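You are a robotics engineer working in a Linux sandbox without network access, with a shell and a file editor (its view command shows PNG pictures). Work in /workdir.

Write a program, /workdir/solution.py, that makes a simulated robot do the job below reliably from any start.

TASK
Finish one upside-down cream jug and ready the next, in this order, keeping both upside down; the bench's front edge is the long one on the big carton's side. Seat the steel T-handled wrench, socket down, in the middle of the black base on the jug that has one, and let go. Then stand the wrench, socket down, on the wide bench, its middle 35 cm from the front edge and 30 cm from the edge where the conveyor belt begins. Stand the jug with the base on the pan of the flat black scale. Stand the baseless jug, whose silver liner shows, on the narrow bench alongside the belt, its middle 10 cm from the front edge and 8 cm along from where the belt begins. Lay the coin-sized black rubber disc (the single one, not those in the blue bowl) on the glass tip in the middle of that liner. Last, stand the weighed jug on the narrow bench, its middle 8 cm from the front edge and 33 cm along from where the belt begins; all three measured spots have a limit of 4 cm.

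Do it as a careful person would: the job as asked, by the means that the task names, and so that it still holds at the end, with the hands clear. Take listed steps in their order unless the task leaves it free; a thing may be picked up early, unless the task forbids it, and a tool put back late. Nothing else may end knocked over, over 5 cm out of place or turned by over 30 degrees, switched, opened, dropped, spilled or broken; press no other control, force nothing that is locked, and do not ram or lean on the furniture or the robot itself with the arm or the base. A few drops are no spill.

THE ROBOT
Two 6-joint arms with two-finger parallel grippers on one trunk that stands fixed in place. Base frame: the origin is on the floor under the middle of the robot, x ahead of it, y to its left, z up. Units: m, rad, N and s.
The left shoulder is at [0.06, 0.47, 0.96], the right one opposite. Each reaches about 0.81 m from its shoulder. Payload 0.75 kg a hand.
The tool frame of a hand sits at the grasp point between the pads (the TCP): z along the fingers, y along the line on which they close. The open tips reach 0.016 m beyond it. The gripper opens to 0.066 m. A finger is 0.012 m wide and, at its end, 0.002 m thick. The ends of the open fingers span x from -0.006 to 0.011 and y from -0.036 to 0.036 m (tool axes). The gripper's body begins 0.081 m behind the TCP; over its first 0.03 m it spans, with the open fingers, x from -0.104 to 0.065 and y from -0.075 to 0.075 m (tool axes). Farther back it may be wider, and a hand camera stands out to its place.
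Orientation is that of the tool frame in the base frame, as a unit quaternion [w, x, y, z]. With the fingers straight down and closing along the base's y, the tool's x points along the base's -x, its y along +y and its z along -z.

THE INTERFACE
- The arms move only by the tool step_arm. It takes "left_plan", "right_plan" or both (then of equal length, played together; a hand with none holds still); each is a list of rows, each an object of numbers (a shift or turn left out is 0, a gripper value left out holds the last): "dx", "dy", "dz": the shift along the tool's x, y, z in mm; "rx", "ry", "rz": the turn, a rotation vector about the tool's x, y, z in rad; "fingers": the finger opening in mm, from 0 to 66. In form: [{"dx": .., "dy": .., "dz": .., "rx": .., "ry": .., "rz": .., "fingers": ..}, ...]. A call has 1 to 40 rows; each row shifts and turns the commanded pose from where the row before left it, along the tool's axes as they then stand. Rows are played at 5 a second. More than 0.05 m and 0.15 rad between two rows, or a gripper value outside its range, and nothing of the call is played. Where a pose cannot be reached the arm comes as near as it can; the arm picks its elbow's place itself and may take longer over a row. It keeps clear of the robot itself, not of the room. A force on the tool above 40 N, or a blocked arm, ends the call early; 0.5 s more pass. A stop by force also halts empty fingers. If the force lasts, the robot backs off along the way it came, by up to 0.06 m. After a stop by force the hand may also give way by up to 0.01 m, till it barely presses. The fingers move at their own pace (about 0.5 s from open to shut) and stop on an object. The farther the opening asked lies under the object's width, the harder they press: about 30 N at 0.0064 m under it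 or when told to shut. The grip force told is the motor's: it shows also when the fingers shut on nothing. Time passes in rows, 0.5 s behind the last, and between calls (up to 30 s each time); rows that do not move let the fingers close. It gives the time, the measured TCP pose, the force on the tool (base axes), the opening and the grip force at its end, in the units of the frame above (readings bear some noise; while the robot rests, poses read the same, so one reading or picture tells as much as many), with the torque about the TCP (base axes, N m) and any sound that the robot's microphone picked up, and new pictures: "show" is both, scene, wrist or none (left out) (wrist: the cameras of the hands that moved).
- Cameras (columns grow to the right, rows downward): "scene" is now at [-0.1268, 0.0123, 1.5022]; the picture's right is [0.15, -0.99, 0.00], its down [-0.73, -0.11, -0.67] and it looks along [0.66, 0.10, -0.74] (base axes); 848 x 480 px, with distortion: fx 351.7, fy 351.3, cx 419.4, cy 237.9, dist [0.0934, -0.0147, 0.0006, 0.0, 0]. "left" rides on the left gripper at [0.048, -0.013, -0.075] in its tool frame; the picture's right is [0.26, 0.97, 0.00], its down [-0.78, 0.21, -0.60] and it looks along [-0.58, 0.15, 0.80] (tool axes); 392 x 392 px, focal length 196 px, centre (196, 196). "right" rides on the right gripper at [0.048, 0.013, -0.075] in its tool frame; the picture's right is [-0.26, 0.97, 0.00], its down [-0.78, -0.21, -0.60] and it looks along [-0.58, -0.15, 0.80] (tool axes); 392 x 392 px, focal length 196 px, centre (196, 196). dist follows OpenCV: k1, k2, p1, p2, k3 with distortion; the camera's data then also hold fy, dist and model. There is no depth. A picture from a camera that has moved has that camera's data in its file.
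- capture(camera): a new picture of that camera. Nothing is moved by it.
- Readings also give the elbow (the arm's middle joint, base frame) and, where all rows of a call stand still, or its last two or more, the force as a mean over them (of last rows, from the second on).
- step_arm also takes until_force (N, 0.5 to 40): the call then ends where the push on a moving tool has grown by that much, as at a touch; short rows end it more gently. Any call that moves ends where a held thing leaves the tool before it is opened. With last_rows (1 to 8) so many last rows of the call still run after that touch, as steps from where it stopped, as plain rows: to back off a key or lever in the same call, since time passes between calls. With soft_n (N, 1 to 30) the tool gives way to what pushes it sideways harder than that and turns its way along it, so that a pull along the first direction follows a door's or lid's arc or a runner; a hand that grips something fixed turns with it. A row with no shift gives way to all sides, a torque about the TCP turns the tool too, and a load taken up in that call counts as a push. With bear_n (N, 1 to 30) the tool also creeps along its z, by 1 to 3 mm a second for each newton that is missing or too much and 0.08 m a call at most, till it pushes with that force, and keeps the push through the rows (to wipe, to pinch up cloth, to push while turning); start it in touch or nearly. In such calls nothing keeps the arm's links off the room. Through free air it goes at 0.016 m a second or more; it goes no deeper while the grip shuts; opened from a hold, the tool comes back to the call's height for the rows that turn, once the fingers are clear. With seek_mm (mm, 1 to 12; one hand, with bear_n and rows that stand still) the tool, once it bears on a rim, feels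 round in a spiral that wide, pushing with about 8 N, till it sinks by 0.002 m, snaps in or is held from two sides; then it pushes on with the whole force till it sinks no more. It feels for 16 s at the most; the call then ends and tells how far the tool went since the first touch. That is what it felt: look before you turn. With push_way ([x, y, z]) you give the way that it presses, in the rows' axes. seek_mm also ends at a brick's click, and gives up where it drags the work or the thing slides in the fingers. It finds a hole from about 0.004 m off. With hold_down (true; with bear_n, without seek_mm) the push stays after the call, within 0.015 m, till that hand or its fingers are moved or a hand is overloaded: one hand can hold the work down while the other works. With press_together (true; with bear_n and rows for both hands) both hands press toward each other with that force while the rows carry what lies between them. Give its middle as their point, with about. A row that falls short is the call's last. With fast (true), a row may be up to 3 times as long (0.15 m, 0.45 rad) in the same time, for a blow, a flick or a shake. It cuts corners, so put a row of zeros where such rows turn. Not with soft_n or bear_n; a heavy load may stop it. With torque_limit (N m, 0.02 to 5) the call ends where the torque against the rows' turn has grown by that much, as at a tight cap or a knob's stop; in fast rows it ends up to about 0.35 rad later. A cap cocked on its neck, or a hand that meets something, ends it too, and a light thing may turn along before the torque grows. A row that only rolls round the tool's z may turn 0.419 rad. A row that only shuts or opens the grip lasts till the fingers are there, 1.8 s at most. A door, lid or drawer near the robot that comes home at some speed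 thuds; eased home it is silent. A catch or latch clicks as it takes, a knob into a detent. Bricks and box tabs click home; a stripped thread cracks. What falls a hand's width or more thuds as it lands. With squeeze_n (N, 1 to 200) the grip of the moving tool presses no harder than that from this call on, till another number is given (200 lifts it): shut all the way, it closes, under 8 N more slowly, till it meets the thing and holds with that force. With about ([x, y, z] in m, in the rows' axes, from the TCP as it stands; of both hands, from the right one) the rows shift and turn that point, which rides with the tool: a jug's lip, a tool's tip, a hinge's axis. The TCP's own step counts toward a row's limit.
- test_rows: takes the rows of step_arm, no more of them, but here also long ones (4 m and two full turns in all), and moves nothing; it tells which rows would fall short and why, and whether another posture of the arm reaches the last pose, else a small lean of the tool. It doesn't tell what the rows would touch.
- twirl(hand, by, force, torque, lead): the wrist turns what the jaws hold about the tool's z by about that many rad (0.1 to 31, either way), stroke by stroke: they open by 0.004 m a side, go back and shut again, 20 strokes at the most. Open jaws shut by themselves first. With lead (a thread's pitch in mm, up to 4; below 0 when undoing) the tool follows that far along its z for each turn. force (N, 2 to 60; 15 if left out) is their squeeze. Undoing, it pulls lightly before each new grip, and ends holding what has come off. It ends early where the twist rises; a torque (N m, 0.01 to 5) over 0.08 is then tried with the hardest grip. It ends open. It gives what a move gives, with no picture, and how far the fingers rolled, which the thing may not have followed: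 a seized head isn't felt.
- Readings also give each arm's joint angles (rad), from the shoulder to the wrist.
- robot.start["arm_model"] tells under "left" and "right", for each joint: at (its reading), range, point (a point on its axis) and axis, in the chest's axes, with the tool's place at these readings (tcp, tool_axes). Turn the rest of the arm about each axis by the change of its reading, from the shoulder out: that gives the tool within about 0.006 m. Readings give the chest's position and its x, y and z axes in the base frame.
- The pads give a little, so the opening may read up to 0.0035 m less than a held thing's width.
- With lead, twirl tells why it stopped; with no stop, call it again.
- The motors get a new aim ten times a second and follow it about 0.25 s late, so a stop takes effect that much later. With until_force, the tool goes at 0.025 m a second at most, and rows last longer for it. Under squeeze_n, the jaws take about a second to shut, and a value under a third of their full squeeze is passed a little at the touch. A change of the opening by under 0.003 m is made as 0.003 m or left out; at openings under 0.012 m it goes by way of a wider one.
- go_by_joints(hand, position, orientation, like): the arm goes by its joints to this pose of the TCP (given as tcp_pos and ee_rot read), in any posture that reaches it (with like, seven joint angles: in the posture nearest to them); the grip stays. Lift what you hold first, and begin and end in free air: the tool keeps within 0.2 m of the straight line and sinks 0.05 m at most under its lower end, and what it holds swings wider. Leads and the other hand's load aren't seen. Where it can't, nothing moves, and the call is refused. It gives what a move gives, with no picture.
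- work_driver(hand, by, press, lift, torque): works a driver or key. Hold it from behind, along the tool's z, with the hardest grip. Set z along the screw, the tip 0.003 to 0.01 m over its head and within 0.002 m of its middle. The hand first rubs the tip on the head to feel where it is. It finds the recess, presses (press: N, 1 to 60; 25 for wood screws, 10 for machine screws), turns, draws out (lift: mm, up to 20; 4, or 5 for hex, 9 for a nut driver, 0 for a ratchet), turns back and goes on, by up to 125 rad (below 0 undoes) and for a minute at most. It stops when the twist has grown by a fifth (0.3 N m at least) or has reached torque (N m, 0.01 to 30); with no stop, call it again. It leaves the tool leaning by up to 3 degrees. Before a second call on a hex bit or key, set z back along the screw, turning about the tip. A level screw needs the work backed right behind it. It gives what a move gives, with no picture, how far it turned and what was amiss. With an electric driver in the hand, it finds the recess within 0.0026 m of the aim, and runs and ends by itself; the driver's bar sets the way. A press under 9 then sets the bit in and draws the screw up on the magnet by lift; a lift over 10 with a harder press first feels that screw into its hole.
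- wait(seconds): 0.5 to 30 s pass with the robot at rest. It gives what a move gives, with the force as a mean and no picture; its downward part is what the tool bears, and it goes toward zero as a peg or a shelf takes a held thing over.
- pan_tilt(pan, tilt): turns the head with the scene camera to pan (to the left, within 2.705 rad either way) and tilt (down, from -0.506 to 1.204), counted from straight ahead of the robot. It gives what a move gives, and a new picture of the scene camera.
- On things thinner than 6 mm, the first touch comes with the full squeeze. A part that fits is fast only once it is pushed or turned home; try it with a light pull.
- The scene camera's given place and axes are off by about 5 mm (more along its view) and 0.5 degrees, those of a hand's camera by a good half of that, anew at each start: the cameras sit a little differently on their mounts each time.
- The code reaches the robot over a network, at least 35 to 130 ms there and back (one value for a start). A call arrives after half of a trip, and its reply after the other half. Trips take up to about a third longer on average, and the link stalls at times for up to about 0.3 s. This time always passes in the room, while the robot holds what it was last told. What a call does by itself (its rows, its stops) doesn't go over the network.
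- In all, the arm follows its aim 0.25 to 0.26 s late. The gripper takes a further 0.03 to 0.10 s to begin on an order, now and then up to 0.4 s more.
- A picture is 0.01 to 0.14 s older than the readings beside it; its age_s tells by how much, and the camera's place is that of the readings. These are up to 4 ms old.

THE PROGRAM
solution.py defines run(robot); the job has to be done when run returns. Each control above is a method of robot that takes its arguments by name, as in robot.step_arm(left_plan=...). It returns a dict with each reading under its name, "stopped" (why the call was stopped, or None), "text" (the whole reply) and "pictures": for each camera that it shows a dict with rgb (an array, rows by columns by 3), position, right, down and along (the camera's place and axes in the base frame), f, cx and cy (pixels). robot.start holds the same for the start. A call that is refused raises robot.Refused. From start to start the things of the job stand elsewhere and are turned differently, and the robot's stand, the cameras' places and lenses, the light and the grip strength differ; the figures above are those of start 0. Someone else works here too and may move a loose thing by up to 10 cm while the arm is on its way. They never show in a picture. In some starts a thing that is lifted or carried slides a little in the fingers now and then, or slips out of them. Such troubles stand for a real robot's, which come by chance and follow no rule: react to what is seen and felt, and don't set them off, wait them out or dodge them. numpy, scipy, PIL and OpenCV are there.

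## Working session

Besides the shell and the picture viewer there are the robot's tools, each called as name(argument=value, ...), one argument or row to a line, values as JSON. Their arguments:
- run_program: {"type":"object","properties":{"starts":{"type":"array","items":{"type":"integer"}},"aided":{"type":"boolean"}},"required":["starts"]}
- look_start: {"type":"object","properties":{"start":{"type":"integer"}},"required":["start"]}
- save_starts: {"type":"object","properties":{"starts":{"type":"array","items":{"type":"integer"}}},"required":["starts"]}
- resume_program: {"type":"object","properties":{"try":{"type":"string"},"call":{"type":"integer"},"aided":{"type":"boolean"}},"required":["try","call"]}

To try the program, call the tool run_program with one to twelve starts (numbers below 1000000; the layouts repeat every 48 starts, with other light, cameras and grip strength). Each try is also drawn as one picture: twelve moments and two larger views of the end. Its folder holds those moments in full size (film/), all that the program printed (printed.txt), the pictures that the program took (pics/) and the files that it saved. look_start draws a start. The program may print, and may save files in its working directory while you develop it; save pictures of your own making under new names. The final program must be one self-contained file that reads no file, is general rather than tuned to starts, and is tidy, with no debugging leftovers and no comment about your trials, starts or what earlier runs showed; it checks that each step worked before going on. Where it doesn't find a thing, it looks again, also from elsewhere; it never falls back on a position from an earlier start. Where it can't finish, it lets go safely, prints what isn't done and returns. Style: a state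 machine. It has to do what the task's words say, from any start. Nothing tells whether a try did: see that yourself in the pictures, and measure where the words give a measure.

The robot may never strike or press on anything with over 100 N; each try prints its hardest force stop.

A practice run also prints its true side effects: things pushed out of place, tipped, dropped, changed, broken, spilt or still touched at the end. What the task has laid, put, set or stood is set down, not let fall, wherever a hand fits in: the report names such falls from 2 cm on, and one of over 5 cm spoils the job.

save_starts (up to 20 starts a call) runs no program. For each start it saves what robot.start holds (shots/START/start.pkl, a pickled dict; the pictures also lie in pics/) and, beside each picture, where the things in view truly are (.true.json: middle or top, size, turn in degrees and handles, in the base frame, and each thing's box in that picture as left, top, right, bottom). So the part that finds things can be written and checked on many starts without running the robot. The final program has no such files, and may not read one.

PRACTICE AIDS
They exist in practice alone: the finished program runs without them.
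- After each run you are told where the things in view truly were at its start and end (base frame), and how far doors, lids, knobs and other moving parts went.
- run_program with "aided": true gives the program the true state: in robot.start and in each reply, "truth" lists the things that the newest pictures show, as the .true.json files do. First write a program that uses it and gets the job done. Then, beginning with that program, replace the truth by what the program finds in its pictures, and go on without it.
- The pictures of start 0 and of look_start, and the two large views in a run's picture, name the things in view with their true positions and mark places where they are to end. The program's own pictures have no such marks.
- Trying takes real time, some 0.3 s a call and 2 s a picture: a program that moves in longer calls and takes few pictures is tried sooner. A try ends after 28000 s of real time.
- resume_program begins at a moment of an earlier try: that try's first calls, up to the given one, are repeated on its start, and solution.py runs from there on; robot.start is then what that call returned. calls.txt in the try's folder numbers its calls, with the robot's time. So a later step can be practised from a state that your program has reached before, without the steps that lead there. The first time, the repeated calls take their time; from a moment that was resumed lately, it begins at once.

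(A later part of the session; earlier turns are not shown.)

```bash
cd /workdir && cat src/p5*.py
```

```text
# ---------------------------------------------------------------- looking and handling

SHAPES = {"based": BasedJug(), "baseless": BaselessJug(), "stack": Stack(), "wrench": Wrench(), "disc": Disc(),
          "scale": Scale()}
JUG_OF = {"wrench": "based", "disc": "baseless"}
BENCH_HEIGHT = 0.72
GAZES = [(0.0, 0.8), (0.25, 0.7), (-0.25, 0.9)]
LOOKOUTS = [("right", 0.22, -0.3), ("right", 0.2, -0.12), ("right", 0.2, -0.48),
            ("left", 0.25, 0.1), ("left", 0.3, 0.32)]
# For the left hand: x, y, z, yaw and lean of poses that put the fingers before various backgrounds.
BACKDROPS = [(0.38, 0.3, 1.16, -0.5, 0.2), (0.38, 0.5, 1.2, 0.0, 1.05), (0.28, 0.52, 1.15, 0.0, 0.1),
             (0.4, 0.35, 1.16, 0.5, 0.2), (0.38, 0.5, 1.2, -0.4, 0.9), (0.42, 0.25, 1.16, -1.0, 0.4)]
HEAD_SPREAD = [0.02, 0.02, 0.015, 0.005, 0.005, 0.1]
HAND_SPREAD = [0.02, 0.02, 0.015, 0.04, 0.04, 0.06]
CLOSE_SPREAD = [0.006, 0.006, 0.004, 0.012, 0.012, 0.01]


class Cell:
    """The robot at the bench: where the things are, and how they are found, taken and set down.

    Poses are kept as the head's camera finds them; each arm adds its own offset."""

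    def __init__(self, robot):
        self.link = Link(robot)
        self.arms = {hand: Arm(self.link, hand) for hand in SIDE}
        self.bench = None
        self.things = {}           # the poses of those that no hand holds
        self.riding = {}           # the poses, in its frame, of those that were seen to lie on a jug
        self.false_leads = []      # names and poses of things that a hand did not find there
        self.tried_holds = []

    def holder(self, name):
        return next((arm for arm in self.arms.values() if arm.load and arm.load.name == name), None)

    def on_jug(self, name):
        return name in self.things and self.things[name].p[2] > BENCH_HEIGHT + 0.1

    def pan(self):
        return self.things["scale"] @ upright(Scale.middle + Scale.top * UP)

    # ---- the head's camera

    def head_views(self):
        """Pictures from one gaze after another, each brought in line with the bench."""
        for pan, tilt in GAZES:
            view = View(self.link.call("pan_tilt", pan=pan, tilt=tilt)["pictures"]["scene"])
            near = self.bench or upright((0.33, 0.0, BENCH_HEIGHT))
            extent = (0.03, 0.03, 0.0) if self.bench else (0.2, 0.32, 0.0)
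            seen = find(view, Bench(), near, extent, [0.02, 0.02, 0.0005, 0.002, 0.002, 0.05])
            if seen:
                self.bench = self.bench or upright(seen.pose.p, seen.pose.yaw())
                view.pose = self.bench @ upright(seen.pose.p, seen.pose.yaw()).inverse() @ view.pose
                yield view

    def unblocked(self, view, name, pose, offset=0.0):
        """The view less the things that may hide the named one at the pose, and less its lookalikes."""
        def distance(key, at):
            return length(at.put(SHAPES[key].top * UP) - view.pose.p)

        others = [(key, at.shifted(offset)) for key, at in self.things.items() if key != name]
        hiding = [(SHAPES[key], at) for key, at in others if at.p[2] + SHAPES[key].top > pose.p[2] + 0.05
                  and (name == "disc" or distance(key, at) < distance(name, pose))]
        leads = [at.shifted(offset) for key, at in self.false_leads if key == name]
        lookalikes = [(SHAPES[name], at) for at in leads if sum(length(at.p - other.p) < 0.02 for other in leads) > 1]
        return view.without(*hiding, *lookalikes)

    def spot_in(self, view, name, near, extent, swing):
        """The pose of a thing in the head's picture, slid along the line of sight to the height of near."""
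        shape, view = SHAPES[name], self.unblocked(view, name, near)
        seen = find(view, shape, near, (*extent, 0), HEAD_SPREAD, swing, 5 if extent[0] > 0.1 else 2)
        if not seen or seen.share < 0.55:
            return None
        middle, eye = seen.pose.put(shape.top / 2 * UP), view.pose.p
        middle = eye + (middle - eye) * (near.p[2] + shape.top / 2 - eye[2]) / (middle[2] - eye[2])
        if any(SHAPES[key].gap(at.local(middle)) < -0.025 for key, at in self.things.items() if key != name):
            return None
        return upright(middle - shape.top / 2 * UP, seen.pose.yaw())

    def spot(self, view, name):
        """Looks where the thing was left, and then all over the bench."""
        places = [(self.things[name], (0.03, 0.03), 0.2)] if name in self.things and not self.on_jug(name) else []
        if name == "wrench" and "based" in self.things:
            places.append((self.things["based"].shifted(BasedJug.SEAT * UP), (0.02, 0.02), np.pi))
        if name == "based" and "scale" in self.things:
            places.append((self.pan(), (0.04, 0.04), np.pi))
        places.append((self.bench @ upright((0.24, 0.0, 0.0)), (0.24, 0.48 if name == "disc" else 0.56), np.pi))
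        for place in places:
            pose = self.spot_in(view, name, *place)
            if pose:
                self.things[name] = pose
                return True
        return False

    def survey(self, *needed):
        """Finds the tall things and the needed ones anew; what the head misses, the hands look for."""
        self.park()
        missing = [name for name in SHAPES if (name in needed or SHAPES[name].top > 0.05)
                   and not self.holder(name) and name not in self.riding]
        for view in self.head_views():
            missing = [name for name in missing if not self.spot(view, name)]
            if not set(missing) & set(needed):
                break
        if not self.bench:
            raise Trouble("the bench is not in sight")
        for name in set(missing) & set(needed):
            self.hunt(name)
        for name, pose in self.riding.items():
            self.things[name] = self.things[JUG_OF[name]] @ pose

    # ---- the hands' cameras

    def calibrate(self, arm):
        """Measures the camera's mount against the fingers, which show best in a blend of several pictures."""
        pictures, sightings, side = [arm.picture()], [], SIDE[arm.hand]
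        stated = arm.read_pose().inverse() @ camera_of(pictures[0])
        for x, y, z, yaw, lean in BACKDROPS:
            self.travel(arm, fingers_down((x, y * side, z), yaw * side, lean))
            newest = arm.picture()
            sightings += [find_fingers([newest, *others], stated, arm.width())
                          for count in range(3) for others in combinations(pictures, count)]
            pictures.append(newest)
            best = max(sightings, key=Sighting.merit)
            if best.share > 0.9:
                break
        if best.share < 0.7:
            raise Trouble(f"the {arm.hand} camera does not show the fingers")
        arm.mount = best.pose.inverse() @ stated

    def vantage(self, arm, tool, point, distance):
        """A pose like the tool's, with the wrist bent the same way, from which the point shows above the fingers."""
        toward, options = unit(np.cross(tool.R[:, 2], (point - arm.shoulder) * [1, 1, 0])), []
        like = arm.solve(tool)
        for lean, share in grid([0.0, 0.15, 0.3, 0.45], [1.0, 0.85, 0.7]):
            R = turn(lean * toward) @ tool.R
            pose = Pose(point - R @ (arm.mount.p + share * distance * np.array([-0.17, 0.0, 1.0])), R)
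            cost = arm.strain(pose, like) + 4 * lean + 8 * (1 - share)
            if cost < 12 and self.room(arm, arm.solve(pose, like)) > 0.015:
                options.append((-cost, pose))
        return leading(options, 1)[0] if options else backed(tool, 0.09)

    def hunt(self, name):
        """Looks for a thing from above, from one place after another."""
        for hand, *place in LOOKOUTS:
            arm = self.arms[hand]
            near = (self.bench @ upright((*place, 0.0))).shifted(arm.offset)
            self.park(but=arm)
            self.travel(arm, self.vantage(arm, fingers_down(near.p, -0.3 * SIDE[hand], 0.15), near.p, 0.46))
            view = self.unblocked(arm.look(), name, near, arm.offset)
            seen = find(view, SHAPES[name], near, (0.15, 0.15, 0), HAND_SPREAD, np.pi, 5)
            if seen and seen.share > 0.55 and (name != "wrench" or seen.count > 100):
                pose = seen.pose if name == "disc" else arm.level(seen.pose)
                self.things[name] = upright((*(pose.p - arm.offset)[:2], BENCH_HEIGHT), pose.yaw())
                return
        self.false_leads.clear()
        if JUG_OF.get(name) in self.things:    # the next look goes to its jug
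            self.things[name] = self.things[JUG_OF[name]].shifted(SHAPES[JUG_OF[name]].SEAT * UP)
        raise Trouble(f"the {name} is not to be found")

    def measure(self, arm, name, extent, view=None):
        """The pose of a thing as this hand finds it, up to extent from where it is thought to be.

        What lies on a jug is measured together with that jug."""
        view = self.unblocked(view or arm.look(), name, self.things[name].shifted(arm.offset), arm.offset)
        if arm.load:
            view = view.without((arm.load.shape, arm.tool() @ arm.load.pose))
        if name not in self.riding:
            return self.locate(arm, name, SHAPES[name], extent, view)
        shape, swing = (WrenchedJug(self.riding[name]), 0.12) if name == "wrench" else (BaselessJug(), 0.0)
        pose = self.locate(arm, JUG_OF[name], shape, extent, view, swing) @ self.riding[name]
        self.things[name] = pose.shifted(-arm.offset)
        return pose

    def locate(self, arm, name, shape, extent, view, swing=0.12):
        """Finds an upright thing in a hand's picture and corrects that arm's offset.

        It also corrects the skew where all of the thing shows large: the disc from near, the others from afar,
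        and a jug from just above it."""
        near, far, is_disc = self.things[name].shifted(arm.offset), extent > 0.02, name == "disc"
        spread, swaying = np.array(HAND_SPREAD if far else CLOSE_SPREAD), far and not is_disc
        if not isinstance(shape, Jug):
            spread[3:] = np.maximum(spread[3:], [0.07, 0.07, 0.05] if is_disc else [0.04, 0.04, 0.05])
        elif arm.is_laden():
            spread[3:5] = np.maximum(spread[3:5], 0.02)
        extents = (extent, extent, 0.018 if swaying else min(extent, 0.01))
        seen = find(view, shape, near, extents, spread, swing * far, 3 if far else 2, 0.07 * swaying)
        if not seen:
            self.false_leads += [(name, self.things[name])] * (far and is_disc)
            raise Trouble(f"the {name} is not where it was")
        if far != is_disc or arm.is_laden():
            pose = arm.level(seen.pose)
        else:
            pose = seen.pose.turned(-seen.pose.tilt(), seen.pose.put(shape.top * UP))
        arm.offset = pose.p - self.things[name].p
        self.things[name] = upright(self.things[name].p, pose.yaw())
        return pose

    def check_load(self, arm, view=None):
        """Makes sure that the hand still holds its load, and measures how that sits in the fingers.

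        A load that has swung too far to be levelled keeps its former turn: it rights itself when it is set down."""
        load, tool = arm.load, arm.tool()
        if not arm.holds():
            raise Trouble(f"the {load.name} has slipped from the fingers")
        seen = find_held(view or arm.look(), load.shape, tool, tool @ load.pose)
        if seen.share > load.shape.held_share and seen.count >= 15:
            pose = tool.inverse() @ seen.pose
            is_askew = length((load.hold.tool @ pose).tilt()) > load.hold.play
            arm.load = load._replace(pose=Pose(pose.p, load.pose.R) if is_askew else pose, is_askew=is_askew)

    # ---- getting about

    def gaps(self, points, but=None):
        """How near the points come to each of the things, to the jig and to the bench."""
        gaps = [SHAPES[name].room(pose.local(points)).min() for name, pose in self.things.items() if name != but]
        if self.bench:
            gaps.append(Bench().room(self.bench.local(points)).min())
        return np.array([*gaps, points[:, 2].min() - BENCH_HEIGHT + 0.01])

    def clearance(self, points, but=None):
        return self.gaps(points, but).min()

    def room(self, arm, q):
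        """The least distance of the arm, its fingers and its load from the things and the bench."""
        tool = arm.tool(q)
        points = [arm.body(q), tool.put(grid([0.004], [-0.04, 0.0, 0.04], [0.016, -0.03]))]
        if arm.load:
            points.append((tool @ arm.load.pose).put(arm.load.shape.skin()))
        return self.clearance(np.vstack(points) - arm.offset)

    def raised(self, arm, q, height, least):
        """Joint angles with the tool lifted to a height, and drawn in by least or as far as the reach needs."""
        tool = arm.tool(q)
        inward = unit((arm.shoulder - tool.p) * [1, 1, 0])
        for d in np.arange(least, 0.26, 0.02) if height > tool.p[2] else ():
            high = arm.solve(tool.shifted((height - tool.p[2]) * UP + d * inward), q)
            if margin(high) > 0.06 and arm.stretch(high) < (max(0.54, arm.stretch(q) - 0.005) if arm.load else 0.57):
                return high
        return q

    def routes(self, arm, start, end):
        """Lists of joint angles that lead from start to end, the lowest first, each with the room that it may lack."""
        bends_over = bool(start[4] * end[4] < 0)
        for share in (0.85, 0.7, 0.55) if arm.is_overdrawn(start) or (arm.is_laden() and bends_over) else ():
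            folded = start if bends_over else arm.folded(start)
            swivelled = np.r_[end[0], folded[1:]]
            drawn_in = swivelled + share * (end - swivelled)
            drawn_in[1] = max(drawn_in[1], start[1])
            drawn_in = arm.oriented(drawn_in, arm.forward(end).R, end)
            straight = [np.r_[swivelled[:3], q[3], 0.0, q[5]] for q in (start, drawn_in)]    # keeps the load level
            yield [start, folded, swivelled, *straight * bends_over, drawn_in, end], 0.018
        low = max(arm.tool(q).p[2] for q in (start, end)) + 0.03
        heights = [(0, 0), (0, low), (low, low), (0, HIGH), (HIGH, 0), (HIGH, HIGH), (HIGH + 0.08, HIGH + 0.08)]
        for (out, home), inward in product(heights, (0.0, 0.06, 0.12)):
            yield [start, self.raised(arm, start, out, inward), self.raised(arm, end, home, inward), end], 0.0
        for inward in (0.0, 0.03, 0.06):    # by steps, so as to keep to a straight line in a gap between the jugs
            out, home = ([self.raised(arm, q, HIGH - below, inward * (1 - 3 * below)) for below in (0.24, 0.12, 0.0)]
                         for q in (start, end))
            yield [start, *out, *home[::-1], end], 0.0

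    def travel(self, arm, goal, then=None):
        """Goes to a pose in free air, over the things if they are in the way, in a posture that suits the next."""
        start, routes = arm.joints(), []
        end = arm.solve(goal, arm.posture(then or goal, start if arm.load else None))
        if margin(end) < 0.01:
            raise Trouble(f"the {arm.hand} arm cannot reach {np.round(goal.p, 2)}")
        for stops, allowed in self.routes(arm, start, end):
            path = [start] + [q for a, b in zip(stops, stops[1:]) if a is not b
                              for q in arm.swung(a, b, 0.16 if arm.load else 0.25)]
            rooms, places = np.array([self.room(arm, q) for q in path]), np.array([arm.tool(q).p for q in path])
            from_ends = [rooms[k] - 0.004 + 0.15 * length(places - places[k]) for k in (0, -1)]
            routes.append(((np.minimum(np.minimum(*from_ends), 0.035) - rooms).max(), len(routes), path[1:]))
            if routes[-1][0] <= allowed:
                break
        lack, _, path = min(routes)
        if lack > 0.02:
            raise Trouble(f"the {arm.hand} arm has no free way")
        arm.swing(path, fingers=WIDE_OPEN if not arm.load and rooms[0] > 0.01 else None)

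    def park(self, but=None):
        for arm in self.arms.values():
            rest = fingers_down((0.28, 0.52 * SIDE[arm.hand], 1.15), 0.0, 0.1)
            if arm.load:
                rest = Pose(rest.p, turn(wrap(-bearing(-arm.tool().R[:, 0])) * UP) @ arm.tool().R)
            if arm is not but and length(arm.tool().p - rest.p) > 0.04:
                self.travel(arm, rest)

    # ---- taking and setting down

    def choose(self, name, goals, holds=None):
        """The arm, hold and goal that suit best, or None. The goals come as (pose, cost)."""
        pose, options = self.things[name], []
        for arm in self.arms.values():
            tried = [hold.tool for *who, hold in self.tried_holds if who == [arm, name]]
            for hold in holds or HOLDS[name]:
                tool = pose.shifted(arm.offset) @ hold.tool
                _, sloping, leaning = tool.R[2] - hold.tool.R[2]
                cost = hold.cost + arm.strain(tool) + 15 * abs(sloping) + 8 * max(leaning, 0)
                if cost < 14:
                    cost += 0.3 * arm.strain(backed(tool, 0.07)) + self.lifting_cost(arm, tool, name, hold)
                if cost < 14:
                    cost += 0.5 * min(sum(length(turn_of(other.R.T @ hold.tool.R)) < 0.3 for other in tried), 3)
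                    options.append((cost + self.crowding(arm, tool, name), arm, hold))
        best, choice = 28.0, None
        for cost, arm, hold in sorted(options, key=lambda option: option[0]):
            taken = arm.solve(pose.shifted(arm.offset) @ hold.tool)
            for goal, extra in goals:
                if cost + extra < best:
                    tool = goal.shifted(arm.offset) @ hold.tool
                    total = cost + extra + self.placing_cost(arm, tool, name, taken, best - cost - extra)
                    if total < best:
                        best, choice = total, (arm, hold, goal)
        return choice

    def lifting_cost(self, arm, tool, name, hold):
        """From the bench, a load has to be lifted by the shoulder, which is too weak with the wrist far out.

        From a jug, the wrench should be carried near enough for the hand to reach the bench under it."""
        cost, q = 0.3 * arm.strain(tool.shifted(0.04 * UP)), arm.solve(tool)
        if name == "wrench" and self.on_jug(name):
            carried = arm.tool(arm.folded(q)) @ hold.tool.inverse()
            cost += 60 * max(length((carried.p - arm.shoulder)[:2]) - 0.62, 0)
        elif name != "disc":
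            beyond = arm.wrist_reach(q) - LIFTING_REACH
            cost += 100 * max(beyond + 0.03, 0) + 500 * max(beyond, 0)
        return cost

    def placing_cost(self, arm, tool, name, before, enough=np.inf):
        """How hard it is to set a thing down with the tool at this pose, coming from the joint angles before."""
        q = arm.posture(tool, before)
        cost = arm.strain(tool, q) + 0.3 * arm.strain(tool.shifted(0.04 * UP), q)
        if cost >= enough:
            return cost
        cost += 0.3 * arm.strain(backed(tool, 0.06), q) + OVERTURN * (q[4] * before[4] < 0)
        return cost + self.crowding(arm, tool, name)

    def crowding(self, arm, tool, name):
        """The cost of coming near the other things, at this pose or on the way in and out."""
        postures = [q for q in (arm.solve(tool), arm.solve(backed(tool, 0.06))) if q is not None]
        gaps = self.gaps(np.vstack([arm.body(q) for q in postures]) - arm.offset, name)
        return np.inf if gaps.min() < 0.006 else np.interp(gaps, [0.006, 0.018, 0.035], [6.5, 1.7, 0.0]).sum()

    def approach(self, arm, name, hold):
        """Brings the open fingers round a thing; gives its pose."""
        shape, pose = SHAPES[name], self.things[name].shifted(arm.offset)
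        self.tried_holds.append((arm, name, hold))
        self.park(but=arm)
        distance = 0.27 if isinstance(shape, Jug) else 0.22
        self.travel(arm, self.vantage(arm, pose @ hold.tool, pose.put(shape.top * UP), distance), then=pose @ hold.tool)
        pose = self.measure(arm, name, 0.04)
        self.travel(arm, backed(pose @ hold.tool, 0.06), then=pose @ hold.tool)
        pose = self.measure(arm, name, 0.012)
        arm.move(backed(pose @ hold.tool, 0.04), fingers=hold.opening)
        if name == "disc":
            return self.straddle_disc(arm, hold)
        arm.settle(backed(pose @ hold.tool, 0.04), 0.003)
        arm.move(backed(pose @ hold.tool, 0.008), speed=0.05)
        arm.settle(pose @ hold.tool, 0.002)
        arm.relax()
        return pose

    def take(self, arm, name, hold):
        pose = self.approach(arm, name, hold)
        held = arm.tool().inverse() @ pose
        width = arm.grip(0.0, hold.force)
        if name == "wrench" and width > hold.widths[1]:    # only the fingers' tips have got it
            arm.grip(hold.opening)
            arm.settle(backed(arm.tool(), -0.012), 0.002)
            arm.relax()
            width = arm.grip(0.0, hold.force)
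        if not hold.widths[0] <= width <= hold.widths[1]:
            raise Trouble(f"the fingers did not shut on the {name} as they should")
        held = held.shifted((hold.tool.inverse().p - held.p) * LEFT + (name == "disc") * 0.0012 * held.R[:, 2])
        arm.load = Load(name, SHAPES[name].gripped(width, held.R[1]), hold, held, pose, width, arm.sag.copy())
        self.things.pop(name)
        self.riding.pop(name, None)

    def straddle_disc(self, arm, hold):
        """Stands the open fingers' tips beside the disc, on what it lies on; gives the disc's pose."""
        pose = self.measure(arm, "disc", 0.008)
        for press in (0.008, 0.009, 0.01, 0.011):
            arm.move((pose @ hold.tool).shifted(0.012 * UP), speed=0.04)
            arm.move((pose @ hold.tool).shifted(0.005 * UP), speed=0.03)
            arm.send([arm.aim.shifted(-press * UP)])
            arm.relax()
            pose = self.measure(arm, "disc", 0.006)
            back, aside, deep = (pose @ hold.tool).local(arm.tool().p)
            if -0.003 < back < 0.002 and abs(aside) < 0.0025 and deep > -0.0008:
                break
        return pose

    def holding(self, arm, pose):
        """The tool's pose that puts the load at the given one."""
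        return pose @ arm.load.pose.inverse()

    def lift(self, arm, height):
        origin = arm.load.origin
        arm.rise(height)
        self.check_load(arm)
        lack = origin.p[2] + height - (arm.tool() @ arm.load.pose).p[2]
        if isinstance(arm.load.shape, Jug):
            arm.move(self.holding(arm, upright(origin.p + height * UP, origin.yaw())), speed=0.05)
        elif lack > 0.006:
            arm.rise(lack)
        if (arm.tool() @ arm.load.pose).p[2] < origin.p[2] + 0.3 * height:
            self.set_down(arm, height)
            raise Trouble(f"the {arm.hand} arm cannot lift in this posture")

    def lift_clear(self, arm):
        """Lifts the load off what it may touch."""
        skin = (arm.tool() @ arm.load.pose).put(arm.load.shape.skin())
        if self.clearance(skin - arm.offset) < 0.014:
            with suppress(Trouble):
                arm.rise(0.028)

    def carry(self, arm, goal):
        """Takes the load to its goal and sets it down: a jug low over the bench, the others over what is in the way."""
        goal = goal.shifted(arm.offset)
        if isinstance(arm.load.shape, Jug):
            self.glide(arm, goal, max(goal.p[2], arm.load.origin.p[2]) + 0.02)
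        else:
            self.travel(arm, self.holding(arm, goal.shifted(0.04 * UP)), then=self.holding(arm, goal))
        for height in (0.02, 0.012):
            self.check_load(arm)
            arm.move(self.holding(arm, goal.shifted(height * UP)), speed=0.04)
        self.set_down(arm, 0.04)

    def glide(self, arm, goal, height):
        """Carries the load upright and in a straight line, at the given level of its foot."""
        start = arm.tool() @ arm.load.pose
        yaw, by = start.yaw(), wrap(goal.yaw() - start.yaw())
        way = [upright((*(start.p + (goal.p - start.p) * s)[:2], height), yaw + by * s) for s in np.arange(1, 6) / 5]
        arm.move(*[self.holding(arm, pose) for pose in way], speed=0.08)

    def set_down(self, arm, most):
        if not arm.touch_down(0.008 if isinstance(arm.load.shape, Jug) else 0.005, most):
            raise Trouble(f"nothing is under the {arm.load.name}")
        self.release(arm)

    def unload(self, arm):
        """Notes the load as standing on what is under it: its jug, the scale or the bench."""
        name, pose = arm.load.name, (arm.tool() @ arm.load.pose).shifted(-arm.offset)
        foot = np.r_[pose.p[:2], BENCH_HEIGHT]
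        if name in JUG_OF and length((foot - self.things[JUG_OF[name]].p)[:2]) < Jug.RIM:
            foot[2] += SHAPES[JUG_OF[name]].SEAT
        elif "scale" in self.things and SHAPES["scale"].room(self.things["scale"].local(foot)) < 0:
            foot[2] += Scale.top
        self.things[name] = upright(foot, pose.yaw())
        arm.load, arm.sag = None, arm.load.sag

    def release(self, arm):
        opening = arm.load.hold.opening + arm.load.hold.parting
        self.unload(arm)
        self.withdraw(arm, opening)

    def withdraw(self, arm, opening):
        """Opens the fingers and draws them back the way they came."""
        tool = arm.tool()
        arm.relax()
        arm.grip(opening)
        arm.move(backed(tool, 0.02), speed=0.04)
        with suppress(Trouble):
            arm.move(backed(tool, 0.06))
```

```bash
cd /workdir && cat src/p3*.py
```

```text
# ---------------------------------------------------------------- the arms

SIDE = {"left": 1, "right": -1}
UPPER_ARM, UPPER_BEND, FOREARM, HAND = 0.30585, 0.196, 0.3, 0.1997
LIMITS = np.array([[-3.054, 3.054], [-1.815, 1.221], [0.035, 3.106], [-3.054, 3.054], [-1.832, 2.199], [-3.054, 3.054]])
WIDE_OPEN = 0.066
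HIGH = 1.1                     # of the TCP, for travelling over the things
OVERTURN = 5.0                 # the cost, as a strain, of bending the wrist over with a load
LIFTING_REACH = 0.53           # of the wrist; farther out, the shoulder is too weak to lift a load


def rot_y(angle):
    c, s = np.cos(angle), np.sin(angle)
    return np.array([[c, 0, s], [0, 1, 0], [-s, 0, c]])


def rot_z(angle):
    c, s = np.cos(angle), np.sin(angle)
    return np.array([[c, -s, 0], [s, c, 0], [0, 0, 1]])


class Chain:
    """The kinematics of one arm."""

    def __init__(self, hand):
        self.shoulder = np.array([0.06, 0.47 * SIDE[hand], 0.96])
        self.mirror = np.where([1, 0, 0, 1, 0, 1], -SIDE[hand], 1.0)

    def links(self, q):
        """The elbow, the wrist and the tool's pose."""
        swivel, shoulder, elbow, roll, bend, spin = q * self.mirror
        elbow_at = self.shoulder + UPPER_ARM * (rot_z(swivel) @ rot_y(shoulder + UPPER_BEND))[:, 2]
        forearm = rot_z(swivel) @ rot_y(shoulder + elbow)
        wrist_at = elbow_at + FOREARM * forearm[:, 2]
        R = forearm @ rot_z(roll) @ rot_y(bend) @ rot_z(spin)
        return elbow_at, wrist_at, Pose(wrist_at + HAND * R[:, 2], R)

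    def forward(self, q):
        return self.links(q)[2]

    def stretch(self, q):
        return length(self.links(q)[1] - self.shoulder)

    def reach(self, q):
        return length((self.forward(q).p - self.shoulder)[:2])

    def wrist_reach(self, q):
        return length((self.links(q)[1] - self.shoulder)[:2])

    def levers(self, q, point=np.zeros(3)):
        """How a point of the tool moves with each joint."""
        moved = np.array([self.forward(q + 1e-4 * e).put(point) for e in np.eye(6)])
        return (moved - self.forward(q).put(point)) / 1e-4

    def inverse(self, pose, near=None):
        """Joint angles with the elbow up, or None beyond reach; near picks the wrist's posture."""
        wrist = pose.p - HAND * pose.R[:, 2] - self.shoulder
        d = length(wrist)
        if not 0.12 < d < UPPER_ARM + FOREARM - 0.002:
            return None
        swivel, slope = bearing(wrist), np.arctan2(length(wrist[:2]), wrist[2])
        shoulder = slope - np.arccos((UPPER_ARM ** 2 + d * d - FOREARM ** 2) / (2 * UPPER_ARM * d)) - UPPER_BEND
        pitch = slope + np.arccos((FOREARM ** 2 + d * d - UPPER_ARM ** 2) / (2 * FOREARM * d))
        return self.oriented(np.array([swivel, shoulder, pitch - shoulder]) * self.mirror[:3], pose.R, near)

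    def oriented(self, q, R, near=None):
        """The first three of these joint angles, and those of the wrist that then give the tool the axes R."""
        arm = q[:3] * self.mirror[:3]
        M = (rot_z(arm[0]) @ rot_y(arm[1] + arm[2])).T @ R
        roll, bend, spin = bearing(M[:, 2]), np.arccos(np.clip(M[2, 2], -1, 1)), np.arctan2(M[2, 1], -M[2, 0])
        ways = np.array([[*arm, roll, bend, spin], [*arm, wrap(roll + np.pi), -bend, wrap(spin + np.pi)]]) * self.mirror
        if near is None:
            return min(ways, key=lambda way: abs(way[3]) + 0.35 * abs(way[5]))
        ways[:, 3::2] = near[3::2] + wrap(ways[:, 3::2] - near[3::2])
        return min(ways, key=lambda way: np.abs(way - near).sum())


def margin(q):
    return -1.0 if q is None else min((q - LIMITS[:, 0]).min(), (LIMITS[:, 1] - q).min())


def eased(duration):
    t = np.linspace(0, 1, int(duration * 7.5) + 3)[1:]
    return t * t * (3 - 2 * t)


class Link:
    """The robot and its latest readings."""

    def __init__(self, robot):
        self.robot = robot
        self.now = dict(robot.start)

    def call(self, name, **arguments):
        try:
            reply = getattr(self.robot, name)(**arguments)
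        except self.robot.Refused as refusal:
            raise Refusal(f"{name} was refused: {refusal}") from refusal
        self.now.update(reply)
        return reply


class Arm(Chain):
    """Moves one arm so that the tool, not only its command, follows a path.

    Each joint trails its command by a dead band of friction. The band's middle is learnt from the
    readings, and the command leads the joint by half the band. The tool's true axes differ from the
    read ones by a skew, which is learnt from how upright things look to the hand's camera."""

    BODY = np.vstack([grid([-0.028, 0.028], np.linspace(-0.075, 0.075, 7), [-0.081, -0.112]),
                      grid([-0.104, -0.065], [-0.022, 0.022], [-0.095, -0.125]),
                      grid([0.062], [-0.026, 0.026], [-0.065, -0.095]),
                      grid([-0.03, 0.03], [-0.025, 0.025], [-0.15, -0.2])])

    def __init__(self, link, hand):
        super().__init__(hand)
        self.link, self.hand = link, hand
        self.aim = self.forward(self.joints())
        self.sag = np.zeros(6)
        self.skew = np.eye(3)
        self.mount = None
        self.offset = np.zeros(3)  # where this hand finds things, less where the head finds them
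        self.load = None           # what it holds

    def read(self, name):
        return self.link.now[f"{self.hand}_{name}"]

    def joints(self):
        """The joint angles, made finer by the reading of the TCP."""
        q = np.delete(np.array(self.read("joint angles"), float), 2)
        return q + np.linalg.lstsq(self.levers(q).T, self.read("tcp_pos") - self.forward(q).p, rcond=0.1)[0]

    def read_pose(self):
        return self.forward(self.joints())

    def width(self):
        return self.read("gripper_width")

    def holds(self):
        return bool(self.load) and self.width() > 0.4 * self.load.width

    def is_laden(self):
        return bool(self.load) and not isinstance(self.load.shape, Disc)

    def is_overdrawn(self, q):
        """Whether the load is so far out that the shoulder can hardly lift it."""
        return self.is_laden() and self.reach(q) > 0.64

    def is_taxed(self, q):
        """Whether the friction of shoulder and elbow passes for a hard push if one lifts while the other sinks."""
        return self.stretch(q) > (0.51 if self.is_laden() else 0.575)

    def tool(self, q=None):
        pose = self.read_pose() if q is None else self.forward(q)
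        return Pose(pose.p, pose.R @ self.skew)

    def solve(self, tool, near=None):
        return self.inverse(Pose(tool.p, tool.R @ self.skew.T), near)

    def strain(self, tool, near=None):
        """How awkward a pose is: near a joint's limit, at full stretch or with a straight wrist."""
        q = self.solve(tool, near)
        if margin(q) < 0.06:
            return np.inf
        stretch = self.stretch(q)
        return (4 * max(0.3 - margin(q), 0) + 30 * max(stretch - 0.52, 0) + 200 * max(stretch - 0.58, 0)
                + 4 * max(0.35 - abs(q[4]), 0) * (0.5 + abs(q[3])) + 120 * max(0.2 - abs(q[4]), 0)
                + 0.3 * q[3] ** 2 + 0.05 * q[5] ** 2)

    def posture(self, tool, near=None):
        """Joint angles for a pose, with the wrist bent as it is near unless that is far more awkward."""
        return self.solve(tool, near if self.strain(tool, near) < self.strain(tool) + OVERTURN else None)

    def folded(self, q, angle=0.9):
        """Joint angles with a level hand swung aside to an angle with the arm, which draws the tool straight in."""
        _, wrist, tool = self.links(q)
        aside = wrap(bearing(tool.R[:, 2]) - bearing(wrist - self.shoulder))
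        tool_then = tool.turned(np.sign(aside) * (angle - abs(aside)) * UP, wrist)
        back = bearing(tool.p - self.shoulder) - bearing(tool_then.p - self.shoulder)
        folded = self.inverse(tool_then.turned(back * UP, self.shoulder), q)
        return folded if tool.R[2, 2] > -0.5 and abs(aside) < angle and margin(folded) > 0.06 else q

    def level(self, thing):
        """Corrects the skew by a thing that is known to be upright, and gives that thing's corrected pose."""
        tool = self.tool()
        skew = turn_of(self.read_pose().R.T @ turn(-thing.tilt()) @ tool.R)
        self.skew = turn(skew * min(1.0, 0.14 / max(length(skew), 1e-6)))
        return self.tool() @ tool.inverse() @ thing

    def body(self, q):
        """Points on the hand and the forearm."""
        elbow, wrist, _ = self.links(q)
        forearm = np.linspace(elbow, wrist, 7) - 0.035 * UP
        return np.vstack([self.tool(q).put(self.BODY), forearm])

    def friction(self, q):
        """Middle and half width of each joint's dead band."""
        _, wrist, tool = self.links(q)
        reach = length(((tool.p + wrist) / 2 - self.shoulder)[:2])
        middle = self.sag + np.array([0, 0.005 + 0.03 * reach, 0.003, 0, 0.001, 0])
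        if self.is_laden():
            middle += self.reach(q) * np.array([0, 0.03, 0.006, 0, 0, 0])
        return middle, np.array([0.003, 0.002 + 0.039 * reach, 0.008, 0.0025, 0.0045, 0.003])

    def lag(self):
        q = self.joints()
        commanded = self.inverse(self.aim, q)
        return self.friction(q)[0] if commanded is None else np.clip(q - commanded, -0.08, 0.08)

    def call(self, name, **arguments):
        reply = self.link.call(name, **arguments)
        if reply["stopped"]:
            self.aim = self.read_pose()
            kind = Overload if "force" in reply["stopped"] else Trouble
            raise kind(f"the {self.hand} arm was stopped: {reply['stopped']}")
        return reply

    def send(self, poses, fingers=None, rest=0, **options):
        rows = []
        for pose in poses:
            step = self.aim.inverse() @ pose
            spin = turn_of(step.R)
            parts = int(max(length(step.p) / 0.045, length(spin) / 0.14)) + 1
            for k in range(parts):
                shift = turn(spin * k / parts).T @ step.p * 1000 / parts
                rows.append(dict(zip(("dx", "dy", "dz", "rx", "ry", "rz"), np.r_[shift, spin / parts].tolist())))
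            self.aim = pose
        rows += [{"dx": 0.0} for _ in range(rest)]
        if fingers is not None:
            rows[0]["fingers"] = float(fingers * 1000)
        for first in range(0, len(rows), 40):
            reply = self.call("step_arm", **{self.hand + "_plan": rows[first:first + 40]}, **options)
            if "out of reach" in reply["text"]:
                self.aim = self.read_pose()
                self.reset()
                raise Trouble(f"the {self.hand} arm fell short")
        return reply

    def by_joints(self, q):
        q = q - self.friction(q)[0]
        pose = self.forward(q)
        self.call("go_by_joints", hand=self.hand, position=pose.p.tolist(), like=np.insert(q, 2, 0.0).tolist(),
                  orientation=np.roll(Rotation.from_matrix(pose.R).as_quat(), 1).tolist())
        self.aim = pose

    def reset(self):
        """Makes the commanded pose known exactly, from which the rows are counted."""
        with suppress(Refusal):
            self.by_joints(self.joints())

    def relax(self):
        """Puts the command in the middle of the dead bands, so that the arm stays put when the fingers move."""
        q = self.joints()
        self.send([self.forward(q - self.friction(q)[0])])

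    def follow(self, path, **options):
        """Plays a path, and resumes it after a stop that the joints' friction may have caused.

        Each joint then makes up for what it has given way as it goes on, not before."""
        for _ in range(3):
            try:
                return self.play(self.stairs(path), **options)
            except Overload:
                q = self.joints()
                if not self.is_taxed(q) or (self.load and not self.holds()):
                    raise
                rest = np.array(path[np.argmin(length(np.array(path) - q)):])
                gone = np.cumsum(np.abs(np.diff(rest, axis=0, prepend=rest[:1])), 0)
                path = list(rest + (q - rest[0]) * (1 - gone / np.maximum(gone[-1], 1e-3)))
        return self.play(self.stairs(path), **options)

    def stairs(self, path):
        """The path with a taxed shoulder and elbow taking turns where they would work against each other."""
        points, rows = np.array([self.joints(), *path]), []
        steps = np.diff(points, axis=0)[:, 1:3] * [0.6, 0.35]
        rise = 0.02 if self.load and isinstance(self.load.shape, Jug) else 0.04
        for opposed, part in groupby(range(len(path)), lambda k: steps[k].prod() < 0 and self.is_taxed(path[k])):
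            part = list(part)
            if not opposed:
                rows += [path[k] for k in part]
                continue
            climbed = np.r_[0, np.cumsum(np.abs(steps[part]).min(1))]
            marks = np.linspace(0, climbed[-1], int(climbed[-1] / rise) + 2)
            corners = np.column_stack([np.interp(marks, climbed, joint) for joint in points[part[0]:part[-1] + 2].T])
            for a, b in zip(corners, corners[1:]):
                top = (a + b) / 2
                lifted = top[1:3] - np.minimum(a, b)[1:3]
                top += [0, *-lifted, 0, lifted.sum() * np.cos(top[3]), 0]
                rows += self.swung(a, top, 0.08) + self.swung(top, b, 0.08)
        return rows

    def play(self, path, **options):
        """Plays a list of joint angles, one a row. A taxed shoulder or elbow that rests leans the other's way."""
        before, lag = self.joints(), self.lag()
        q, way, poses = before, np.zeros(6), []
        for goal in path:
            moving = np.abs(goal - q) > 0.0015
            way, q = np.where(moving, np.sign(goal - q), way), np.where(moving, goal, q)
            if moving[1] != moving[2] and self.is_taxed(goal):
                way[1:3] = way[1:3] @ moving[1:3] * np.where(moving[1:3], 1, [0.9, 1.2])
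            middle, half = self.friction(goal)
            lag = np.where(way == 0, lag, middle - way * half)
            poses.append(self.forward(goal - lag))
        reply = self.send(poses, **options)
        lag, (middle, half) = self.lag(), self.friction(path[-1])
        slid = (self.joints() - before) * way > 0.004
        self.sag += 0.5 * (np.where(slid, lag + way * half, np.clip(middle, lag - half, lag + half)) - middle)
        return reply

    def swing(self, path, **options):
        """Follows a path in free air. Rows cannot take the wrist through its straight posture; the joints can."""
        for bent, part in groupby(range(len(path)), lambda k: abs(path[k][4]) > 0.17):
            part = list(part)
            if not bent:
                with suppress(Refusal):
                    self.by_joints(path[min(part[-1] + 1, len(path) - 1)])
                    continue
            self.follow([path[k] for k in part], **options)

    def straight(self, q, tools, speed):
        """Joint angles from q along straight lines through the tool poses, or None."""
        poses = [self.tool(q), *tools]
        legs = [(a, b.p - a.p, turn_of(a.R.T @ b.R)) for a, b in zip(poses, poses[1:])]
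        ends = np.cumsum([max(length(shift), length(spin) / 5, 1e-4) / speed for _, shift, spin in legs])
        path = []
        for s in np.interp(eased(ends[-1]) * ends[-1], np.r_[0, ends], np.arange(len(legs) + 1)):
            k = min(int(s), len(legs) - 1)
            start, shift, spin = legs[k]
            before, q = q, self.solve(Pose(start.p + shift * (s - k), start.R @ turn(spin * (s - k))), q)
            if margin(q) < 0.01 or np.abs(q - before).max() > 0.5:
                return None
            path.append(q)
        return path

    def swung(self, q, goal, speed):
        """Joint angles from q to the goal's, each joint going evenly."""
        duration = np.max(np.abs(goal - q) * [0.5, 0.5, 0.4, 0.2, 0.25, 0.2]) / speed
        return [q + (goal - q) * s for s in eased(duration)]

    def move(self, *tools, speed=0.12, **options):
        path = self.straight(self.joints(), tools, speed)
        if path is None:
            raise Trouble(f"the {self.hand} arm cannot reach {np.round(tools[-1].p, 2)}")
        return self.follow(path, **options)

    def rise(self, height):
        """Lifts the tool; where the shoulder is too weak for that, by the elbow."""
        q = self.joints()
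        shift = self.links(q - [0, 0, height / FOREARM, 0, 0, 0])[1] - self.links(q)[1]
        lifted = self.solve(self.tool().shifted(shift), q)
        is_steep = shift[2] > 0.9 * length(shift)
        if self.is_overdrawn(q) and (is_steep or self.wrist_reach(q) > LIFTING_REACH) and margin(lifted) > 0.01:
            self.follow(self.swung(q, lifted, 0.05))
        else:
            self.move(self.tool().shifted(height * UP), speed=0.05)
        if self.is_taxed(self.joints()):
            self.relax()

    def inch(self, shift, lip=-1.0):
        """Shifts the load finely: sideways by swivel and wrist and, while it is true sideways, down by the shoulder.

        The joints move in jerks, so each step goes by the readings. The last part of the way, as long as lip,
        is not steered. It ends where the load is held up."""
        foot, q, way = self.load.pose.p, self.joints(), np.zeros(6)
        goal, command = self.tool().put(foot) + shift, q - self.lag()
        for _ in range(30):
            before, q = q, self.joints()
            miss, levers = goal - self.tool(q).put(foot), self.levers(q, self.skew @ foot)
            need, (middle, half) = np.zeros(6), self.friction(q)
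            if -miss[2] > lip:
                need[[0, 4]] = np.linalg.solve(levers[[0, 4], :2].T, miss[:2])
            aside, lead = np.abs(need) * length(levers), command - q + middle
            pushed = np.sign(need) * (aside > 0.0006)
            if shift[2] < 0 and miss[2] < -0.001 and lead[1] < half[1] + 0.014 and aside.max() < 0.001:
                pushed[1], need[1] = 1, miss[2] / levers[1, 2]
            if not pushed.any() and not way.any():
                return
            lead = np.maximum(pushed * lead, 0.4 * half) + np.clip(0.6 * np.abs(need), 0.0015, 0.004)
            held = command - np.where(way == 0, q - before, 0.004 * way)
            command, way = np.where(pushed == 0, held, q - middle + pushed * lead), pushed
            self.send([self.forward(command)])

    def settle(self, tool, within):
        for _ in range(4):
            miss = self.tool().inverse() @ tool
            if length(miss.p) < within and length(turn_of(miss.R)) < 10 * within:
                break
            self.move(tool, speed=0.04)

    def touch_down(self, press, most):
        """Sinks in small steps till the tool stays behind its command by press more than it did in the air."""
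        start, least = self.aim.p[2], np.inf
        self.move(self.tool().shifted(-0.003 * UP), speed=0.02)
        while start - self.aim.p[2] < most + press + 0.03:
            behind = self.read_pose().p[2] - self.aim.p[2]
            least = min(least, behind)
            if behind - least > press or self.read("wrist_force")[2] > 18:
                return True
            self.send([self.aim.shifted(-0.003 * UP)])
        return False

    def grip(self, opening, force=200):
        self.send([], fingers=opening, rest=6, squeeze_n=force)
        return self.width()

    def picture(self):
        return self.send([], rest=1, show="wrist")["pictures"].get(self.hand) or \
            self.link.call("capture", camera=self.hand)["pictures"][self.hand]

    def look(self):
        picture, tool = self.picture(), self.tool()
        return View(picture, tool @ self.mount).without((Fingers(self.width()), tool))
```

```bash
cd /workdir && grep -n "^class \|    def " src/p1*.py && sed -n '/^class Disc/,/^class Scale/p' src/p1*.py; cat dev/t_lay6.py; cat /tmp/dr.py
```

```text
69:class Shape:
81:    def flare(self, eye):
85:    def dense(self, count, eye):
89:    def round_outline(self, eye):
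92:    def turning_outline(self, eye):
95:    def hulls(self, eye):
99:    def gap(self, points):
103:    def room(self, points):
107:    def has_colour(self, view, pose):
110:    def gripped(self, width, across):
114:    def in_seat(self):
118:    def leans(self):
123:    def strays(self):
127:    def rested(self, pose, eye):
131:    def outline(self, eye, round_part=True, turning_part=True):
140:class Jug(Shape):
154:    def radius(self, z):
157:    def round_outline(self, eye):
163:    def handle(self, eye):
167:    def spout(self, eye):
172:    def turning_outline(self, eye):
180:    def hulls(self, eye):
183:    def gap(self, points):
186:    def room(self, points):
189:    def skin(self):
193:    def darkness(self, view, pose):
202:class BasedJug(Jug):
207:    def round_outline(self, eye):
211:    def turning_outline(self, eye):
217:    def gap(self, points):
220:    def has_colour(self, view, pose):
224:class BaselessJug(Jug):
228:    def round_outline(self, eye):
233:    def dome(cls, radius):
238:    def liner(self, eye):
244:    def outline(self, eye, round_part=True, turning_part=True):
248:    def has_colour(self, view, pose):
252:class Wrench(Shape):
262:    def round_outline(self, eye):
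268:    def rod(self, count):
271:    def turning_outline(self, eye):
276:    def hulls(self, eye):
280:    def gap(self, points):
284:    def skin(self):
288:class WrenchedJug(BasedJug):
291:    def __init__(self, pose):
294:    def on_top(self, rows):
298:    def round_outline(self, eye):
301:    def turning_outline(self, eye):
304:    def gap(self, points):
307:    def has_colour(self, view, pose):
311:class Disc(Shape):
319:    def __init__(self, squash=np.eye(3), near_rim=ANY):
322:    def in_seat(self):
326:    def strays(self):
333:    def rested(self, pose, eye):
339:    def gripped(self, width, across):
342:    def round_outline(self, eye):
356:    def gap(self, points):
359:    def room(self, points):
362:    def skin(self):
365:    def has_colour(self, view, pose):
372:class Stack(Shape):
379:    def round_outline(self, eye):
384:    def gap(self, points):
388:class Scale(Shape):
396:    def turning_outline(self, eye):
400:    def room(self, points):
404:class Bench(Shape):
410:    def turning_outline(self, eye):
418:    def room(self, points):
423:class Fingers(Shape):
434:    def __init__(self, opening):
437:    def both(self, points):
440:    def turning_outline(self, eye):
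444:    def hulls(self, eye):
class Disc(Shape):
    top = 0.002
    symmetry = 0.0
    least_share, least_count = 0.7, 12
    swings, slide = np.linspace(-0.6, 0.6, 11), 0.004
    leanings = [0.45]          # beside its seat
    RADIUS, EDGE, KNOB, HEIGHT = 0.0145, 0.0012, 0.0059, 0.0073

    def __init__(self, squash=np.eye(3), near_rim=ANY):
        self.squash, self.near_rim = squash, near_rim

    def in_seat(self):
        """On the liner, its darker mirror image borders on the near rim."""
        return Disc(self.squash, np.negative(DARK))

    def strays(self):
        """Flat on the dome."""
        steps = np.arange(-3, 4) * 0.015
        places = [np.r_[xy, BaselessJug.dome(length(xy))] for xy in grid(steps, steps) if length(xy) < 0.05]
        normals = unit((places + BaselessJug.LINER * UP) / BaselessJug.LINER ** 2)
        return [Pose(p, turn(np.cross(UP, n))) for p, n in zip(places, normals)]

    def rested(self, pose, eye):
        slides = np.outer(np.linspace(-0.007, 0.007, 57), unit(pose.p - eye))
        rim = pose.put(self.skin()) + slides[:, None]
        gaps = rim[..., 2] - BaselessJug.dome(length(rim[..., :2]))
        return pose.shifted(slides[np.abs(gaps.min(1) - self.EDGE).argmin()])

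    def gripped(self, width, across):
        return Disc(np.eye(3) - max(1 - (width + 0.0005) / (2 * self.RADIUS), 0) * np.outer(across, across))

    def round_outline(self, eye):
        rim = circle(self.RADIUS - self.flare(eye), 0.0, self.dense(32, eye), DARK)
        facing, close = rim[:, 6:9] @ unit(eye * [1, 1, 0]), length(eye) < 0.21
        rim[facing < 0, 2] = self.EDGE
        rim[(facing < -0.3) & close, 9:] = ANY
        rim[(facing > 0.4) & close, 9:] = self.near_rim
        knob = circle(self.KNOB, self.HEIGHT, 24, np.negative(DARK))
        behind = eye + (knob[:, :3] - eye) * (eye[2] - self.EDGE) / max(eye[2] - self.HEIGHT, 1e-3)
        near, free = knob[:, 6:9] @ eye > 0, length(behind[:, :2]) > self.RADIUS
        knob[~near, 9:] = DARK
        rows = np.vstack([rim, knob[(near | free) & close]])
        rows[:, :3], rows[:, 3:6] = rows[:, :3] @ self.squash, rows[:, 3:6] @ self.squash
        return rows

    def gap(self, points):
        return cylinder_gap(points @ np.linalg.inv(self.squash), self.KNOB + 0.0008, 0.0, self.HEIGHT)

    def room(self, points):
        return np.ones(points.shape[:-1])

    def skin(self):
        return circle(self.RADIUS, 0.0, 16, ANY)[:, :3]

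    def has_colour(self, view, pose):
        """Black and not green, with brighter things all round it."""
        own = view.colour(pose.put(np.vstack([circle(r, self.top, 16, ANY)[:, :3] for r in (0.005, 0.01)])))
        around = view.colours(pose.put(np.vstack([circle(r, 0.0, 24, ANY)[:, :3] for r in (0.021, 0.03)])))
        return len(around) > 15 and np.mean(around[:, 1] > own[1] + 0.3) > 0.75 and own[1] - own[0] < 0.25


class Stack(Shape):
    """The tall pile of spare bases, which the hands must keep off."""

    top = 0.19
    symmetry = 0.0
    RADIUS = 0.072

    def round_outline(self, eye):
        rim = circle(self.RADIUS, self.top, 40, DARK)
        return np.vstack([flanks(np.linspace(0.01, 0.18, 20), np.full(20, self.RADIUS), eye, DARK),
                          rim[rim[:, 6:9] @ eye < self.RADIUS], circle(self.RADIUS, 0.0, 40, DARK)])

    def gap(self, points):
        return cylinder_gap(points, self.RADIUS, 0.0, self.top)


class Scale(Shape):
from t_lay2 import *
import time
rng=np.random.default_rng(1); R=[]; t0=time.time()
for c in D:
    for e in c['steps']:
        try: m,t=miss(e)
        except Exception: continue
        if not('jug' in e and e['jug']['seen'] and .036<m[2]<.07): continue
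        v=view_of(dict(e,free=e['jug']['free'])); P=Pose(*e['jug']['seen'][0]); top=.242*UP
        near=P.turned(np.r_[rng.normal(0,.035,2),rng.normal(0,.08)],P.put(top)).shifted(rng.uniform(-1,1,3)*[.025,.025,.012])
        s=find(v,BaselessJug(),near,(.04,.04,.018),np.array(HAND_SPREAD),.12,3,.07)
        if not s: print(c['run'],e['n'],'NONE',e['jug']['seen'][1:],m*1000); R.append([99]*3); break
        d=(s.pose.put(top)-P.put(top))*1000; tl=np.degrees(length(s.pose.tilt()-P.tilt())); R.append([length(d),tl,s.share])
        if length(d)>1.5 or tl>1.5: print(c['run'],e['n'],d,'%.1f %.2f/%d'%(tl,s.share,s.count),e['jug']['seen'][1:],m*1000)
        break
R=np.array(R); print(len(R),np.median(R,0),(time.time()-t0)/len(R))
import sys; sys.path.insert(0,'/workdir/dev')
from plan import *
for x,y in CL+[(.35,.1),(.25,.1)]:
  for yaw in (180,):
    J=cell(x,y); J.things['baseless']=jug=J.bench@upright((.1,-.08,0),np.radians(yaw)); J.things['based']=J.pan()@upright((0,0,0),np.radians(78)); J.things['wrench']=J.spot_of('wrench')
    arm,h,g=J.choose('disc',[(upright(jug.put(BaselessJug.SEAT*UP),a),.2*abs(a)) for a in ALL_ROUND])
    arm.mount=Pose(np.array([.048,.013,-.075]),np.eye(3)); D=J.things.pop('disc'); T=D@h.tool
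    q=arm.solve(T.shifted(.03*UP)); arm.load=Load('disc',Disc(),h,h.tool.inverse(),D,.023,arm.sag); arm.joints=lambda:q; Q=[]
    def swing(path,**k): Q[:]=path
    arm.swing=swing
    for mode in sys.argv[1:]:
        tool=g@h.tool
        if mode=='v': J.travel(arm,J.vantage(arm,tool,jug.put(Jug.top*UP),.25),then=tool)
        else: J.travel(arm,tool.shifted(float(mode)*UP),then=tool)
        P=np.array([J.bench.local((arm.tool(p)@arm.load.pose).p) for p in [q]+Q])*1000
        print(x,y,mode,len(Q),'len %.0f'%length(np.diff(P,axis=0)).sum(),'minu %.0f top %.0f room %.0f'%(P[:,0].min(),P[:,2].max(),1000*min(J.room(arm,p) for p in Q)),P[4::5].round().astype(int).tolist())
```

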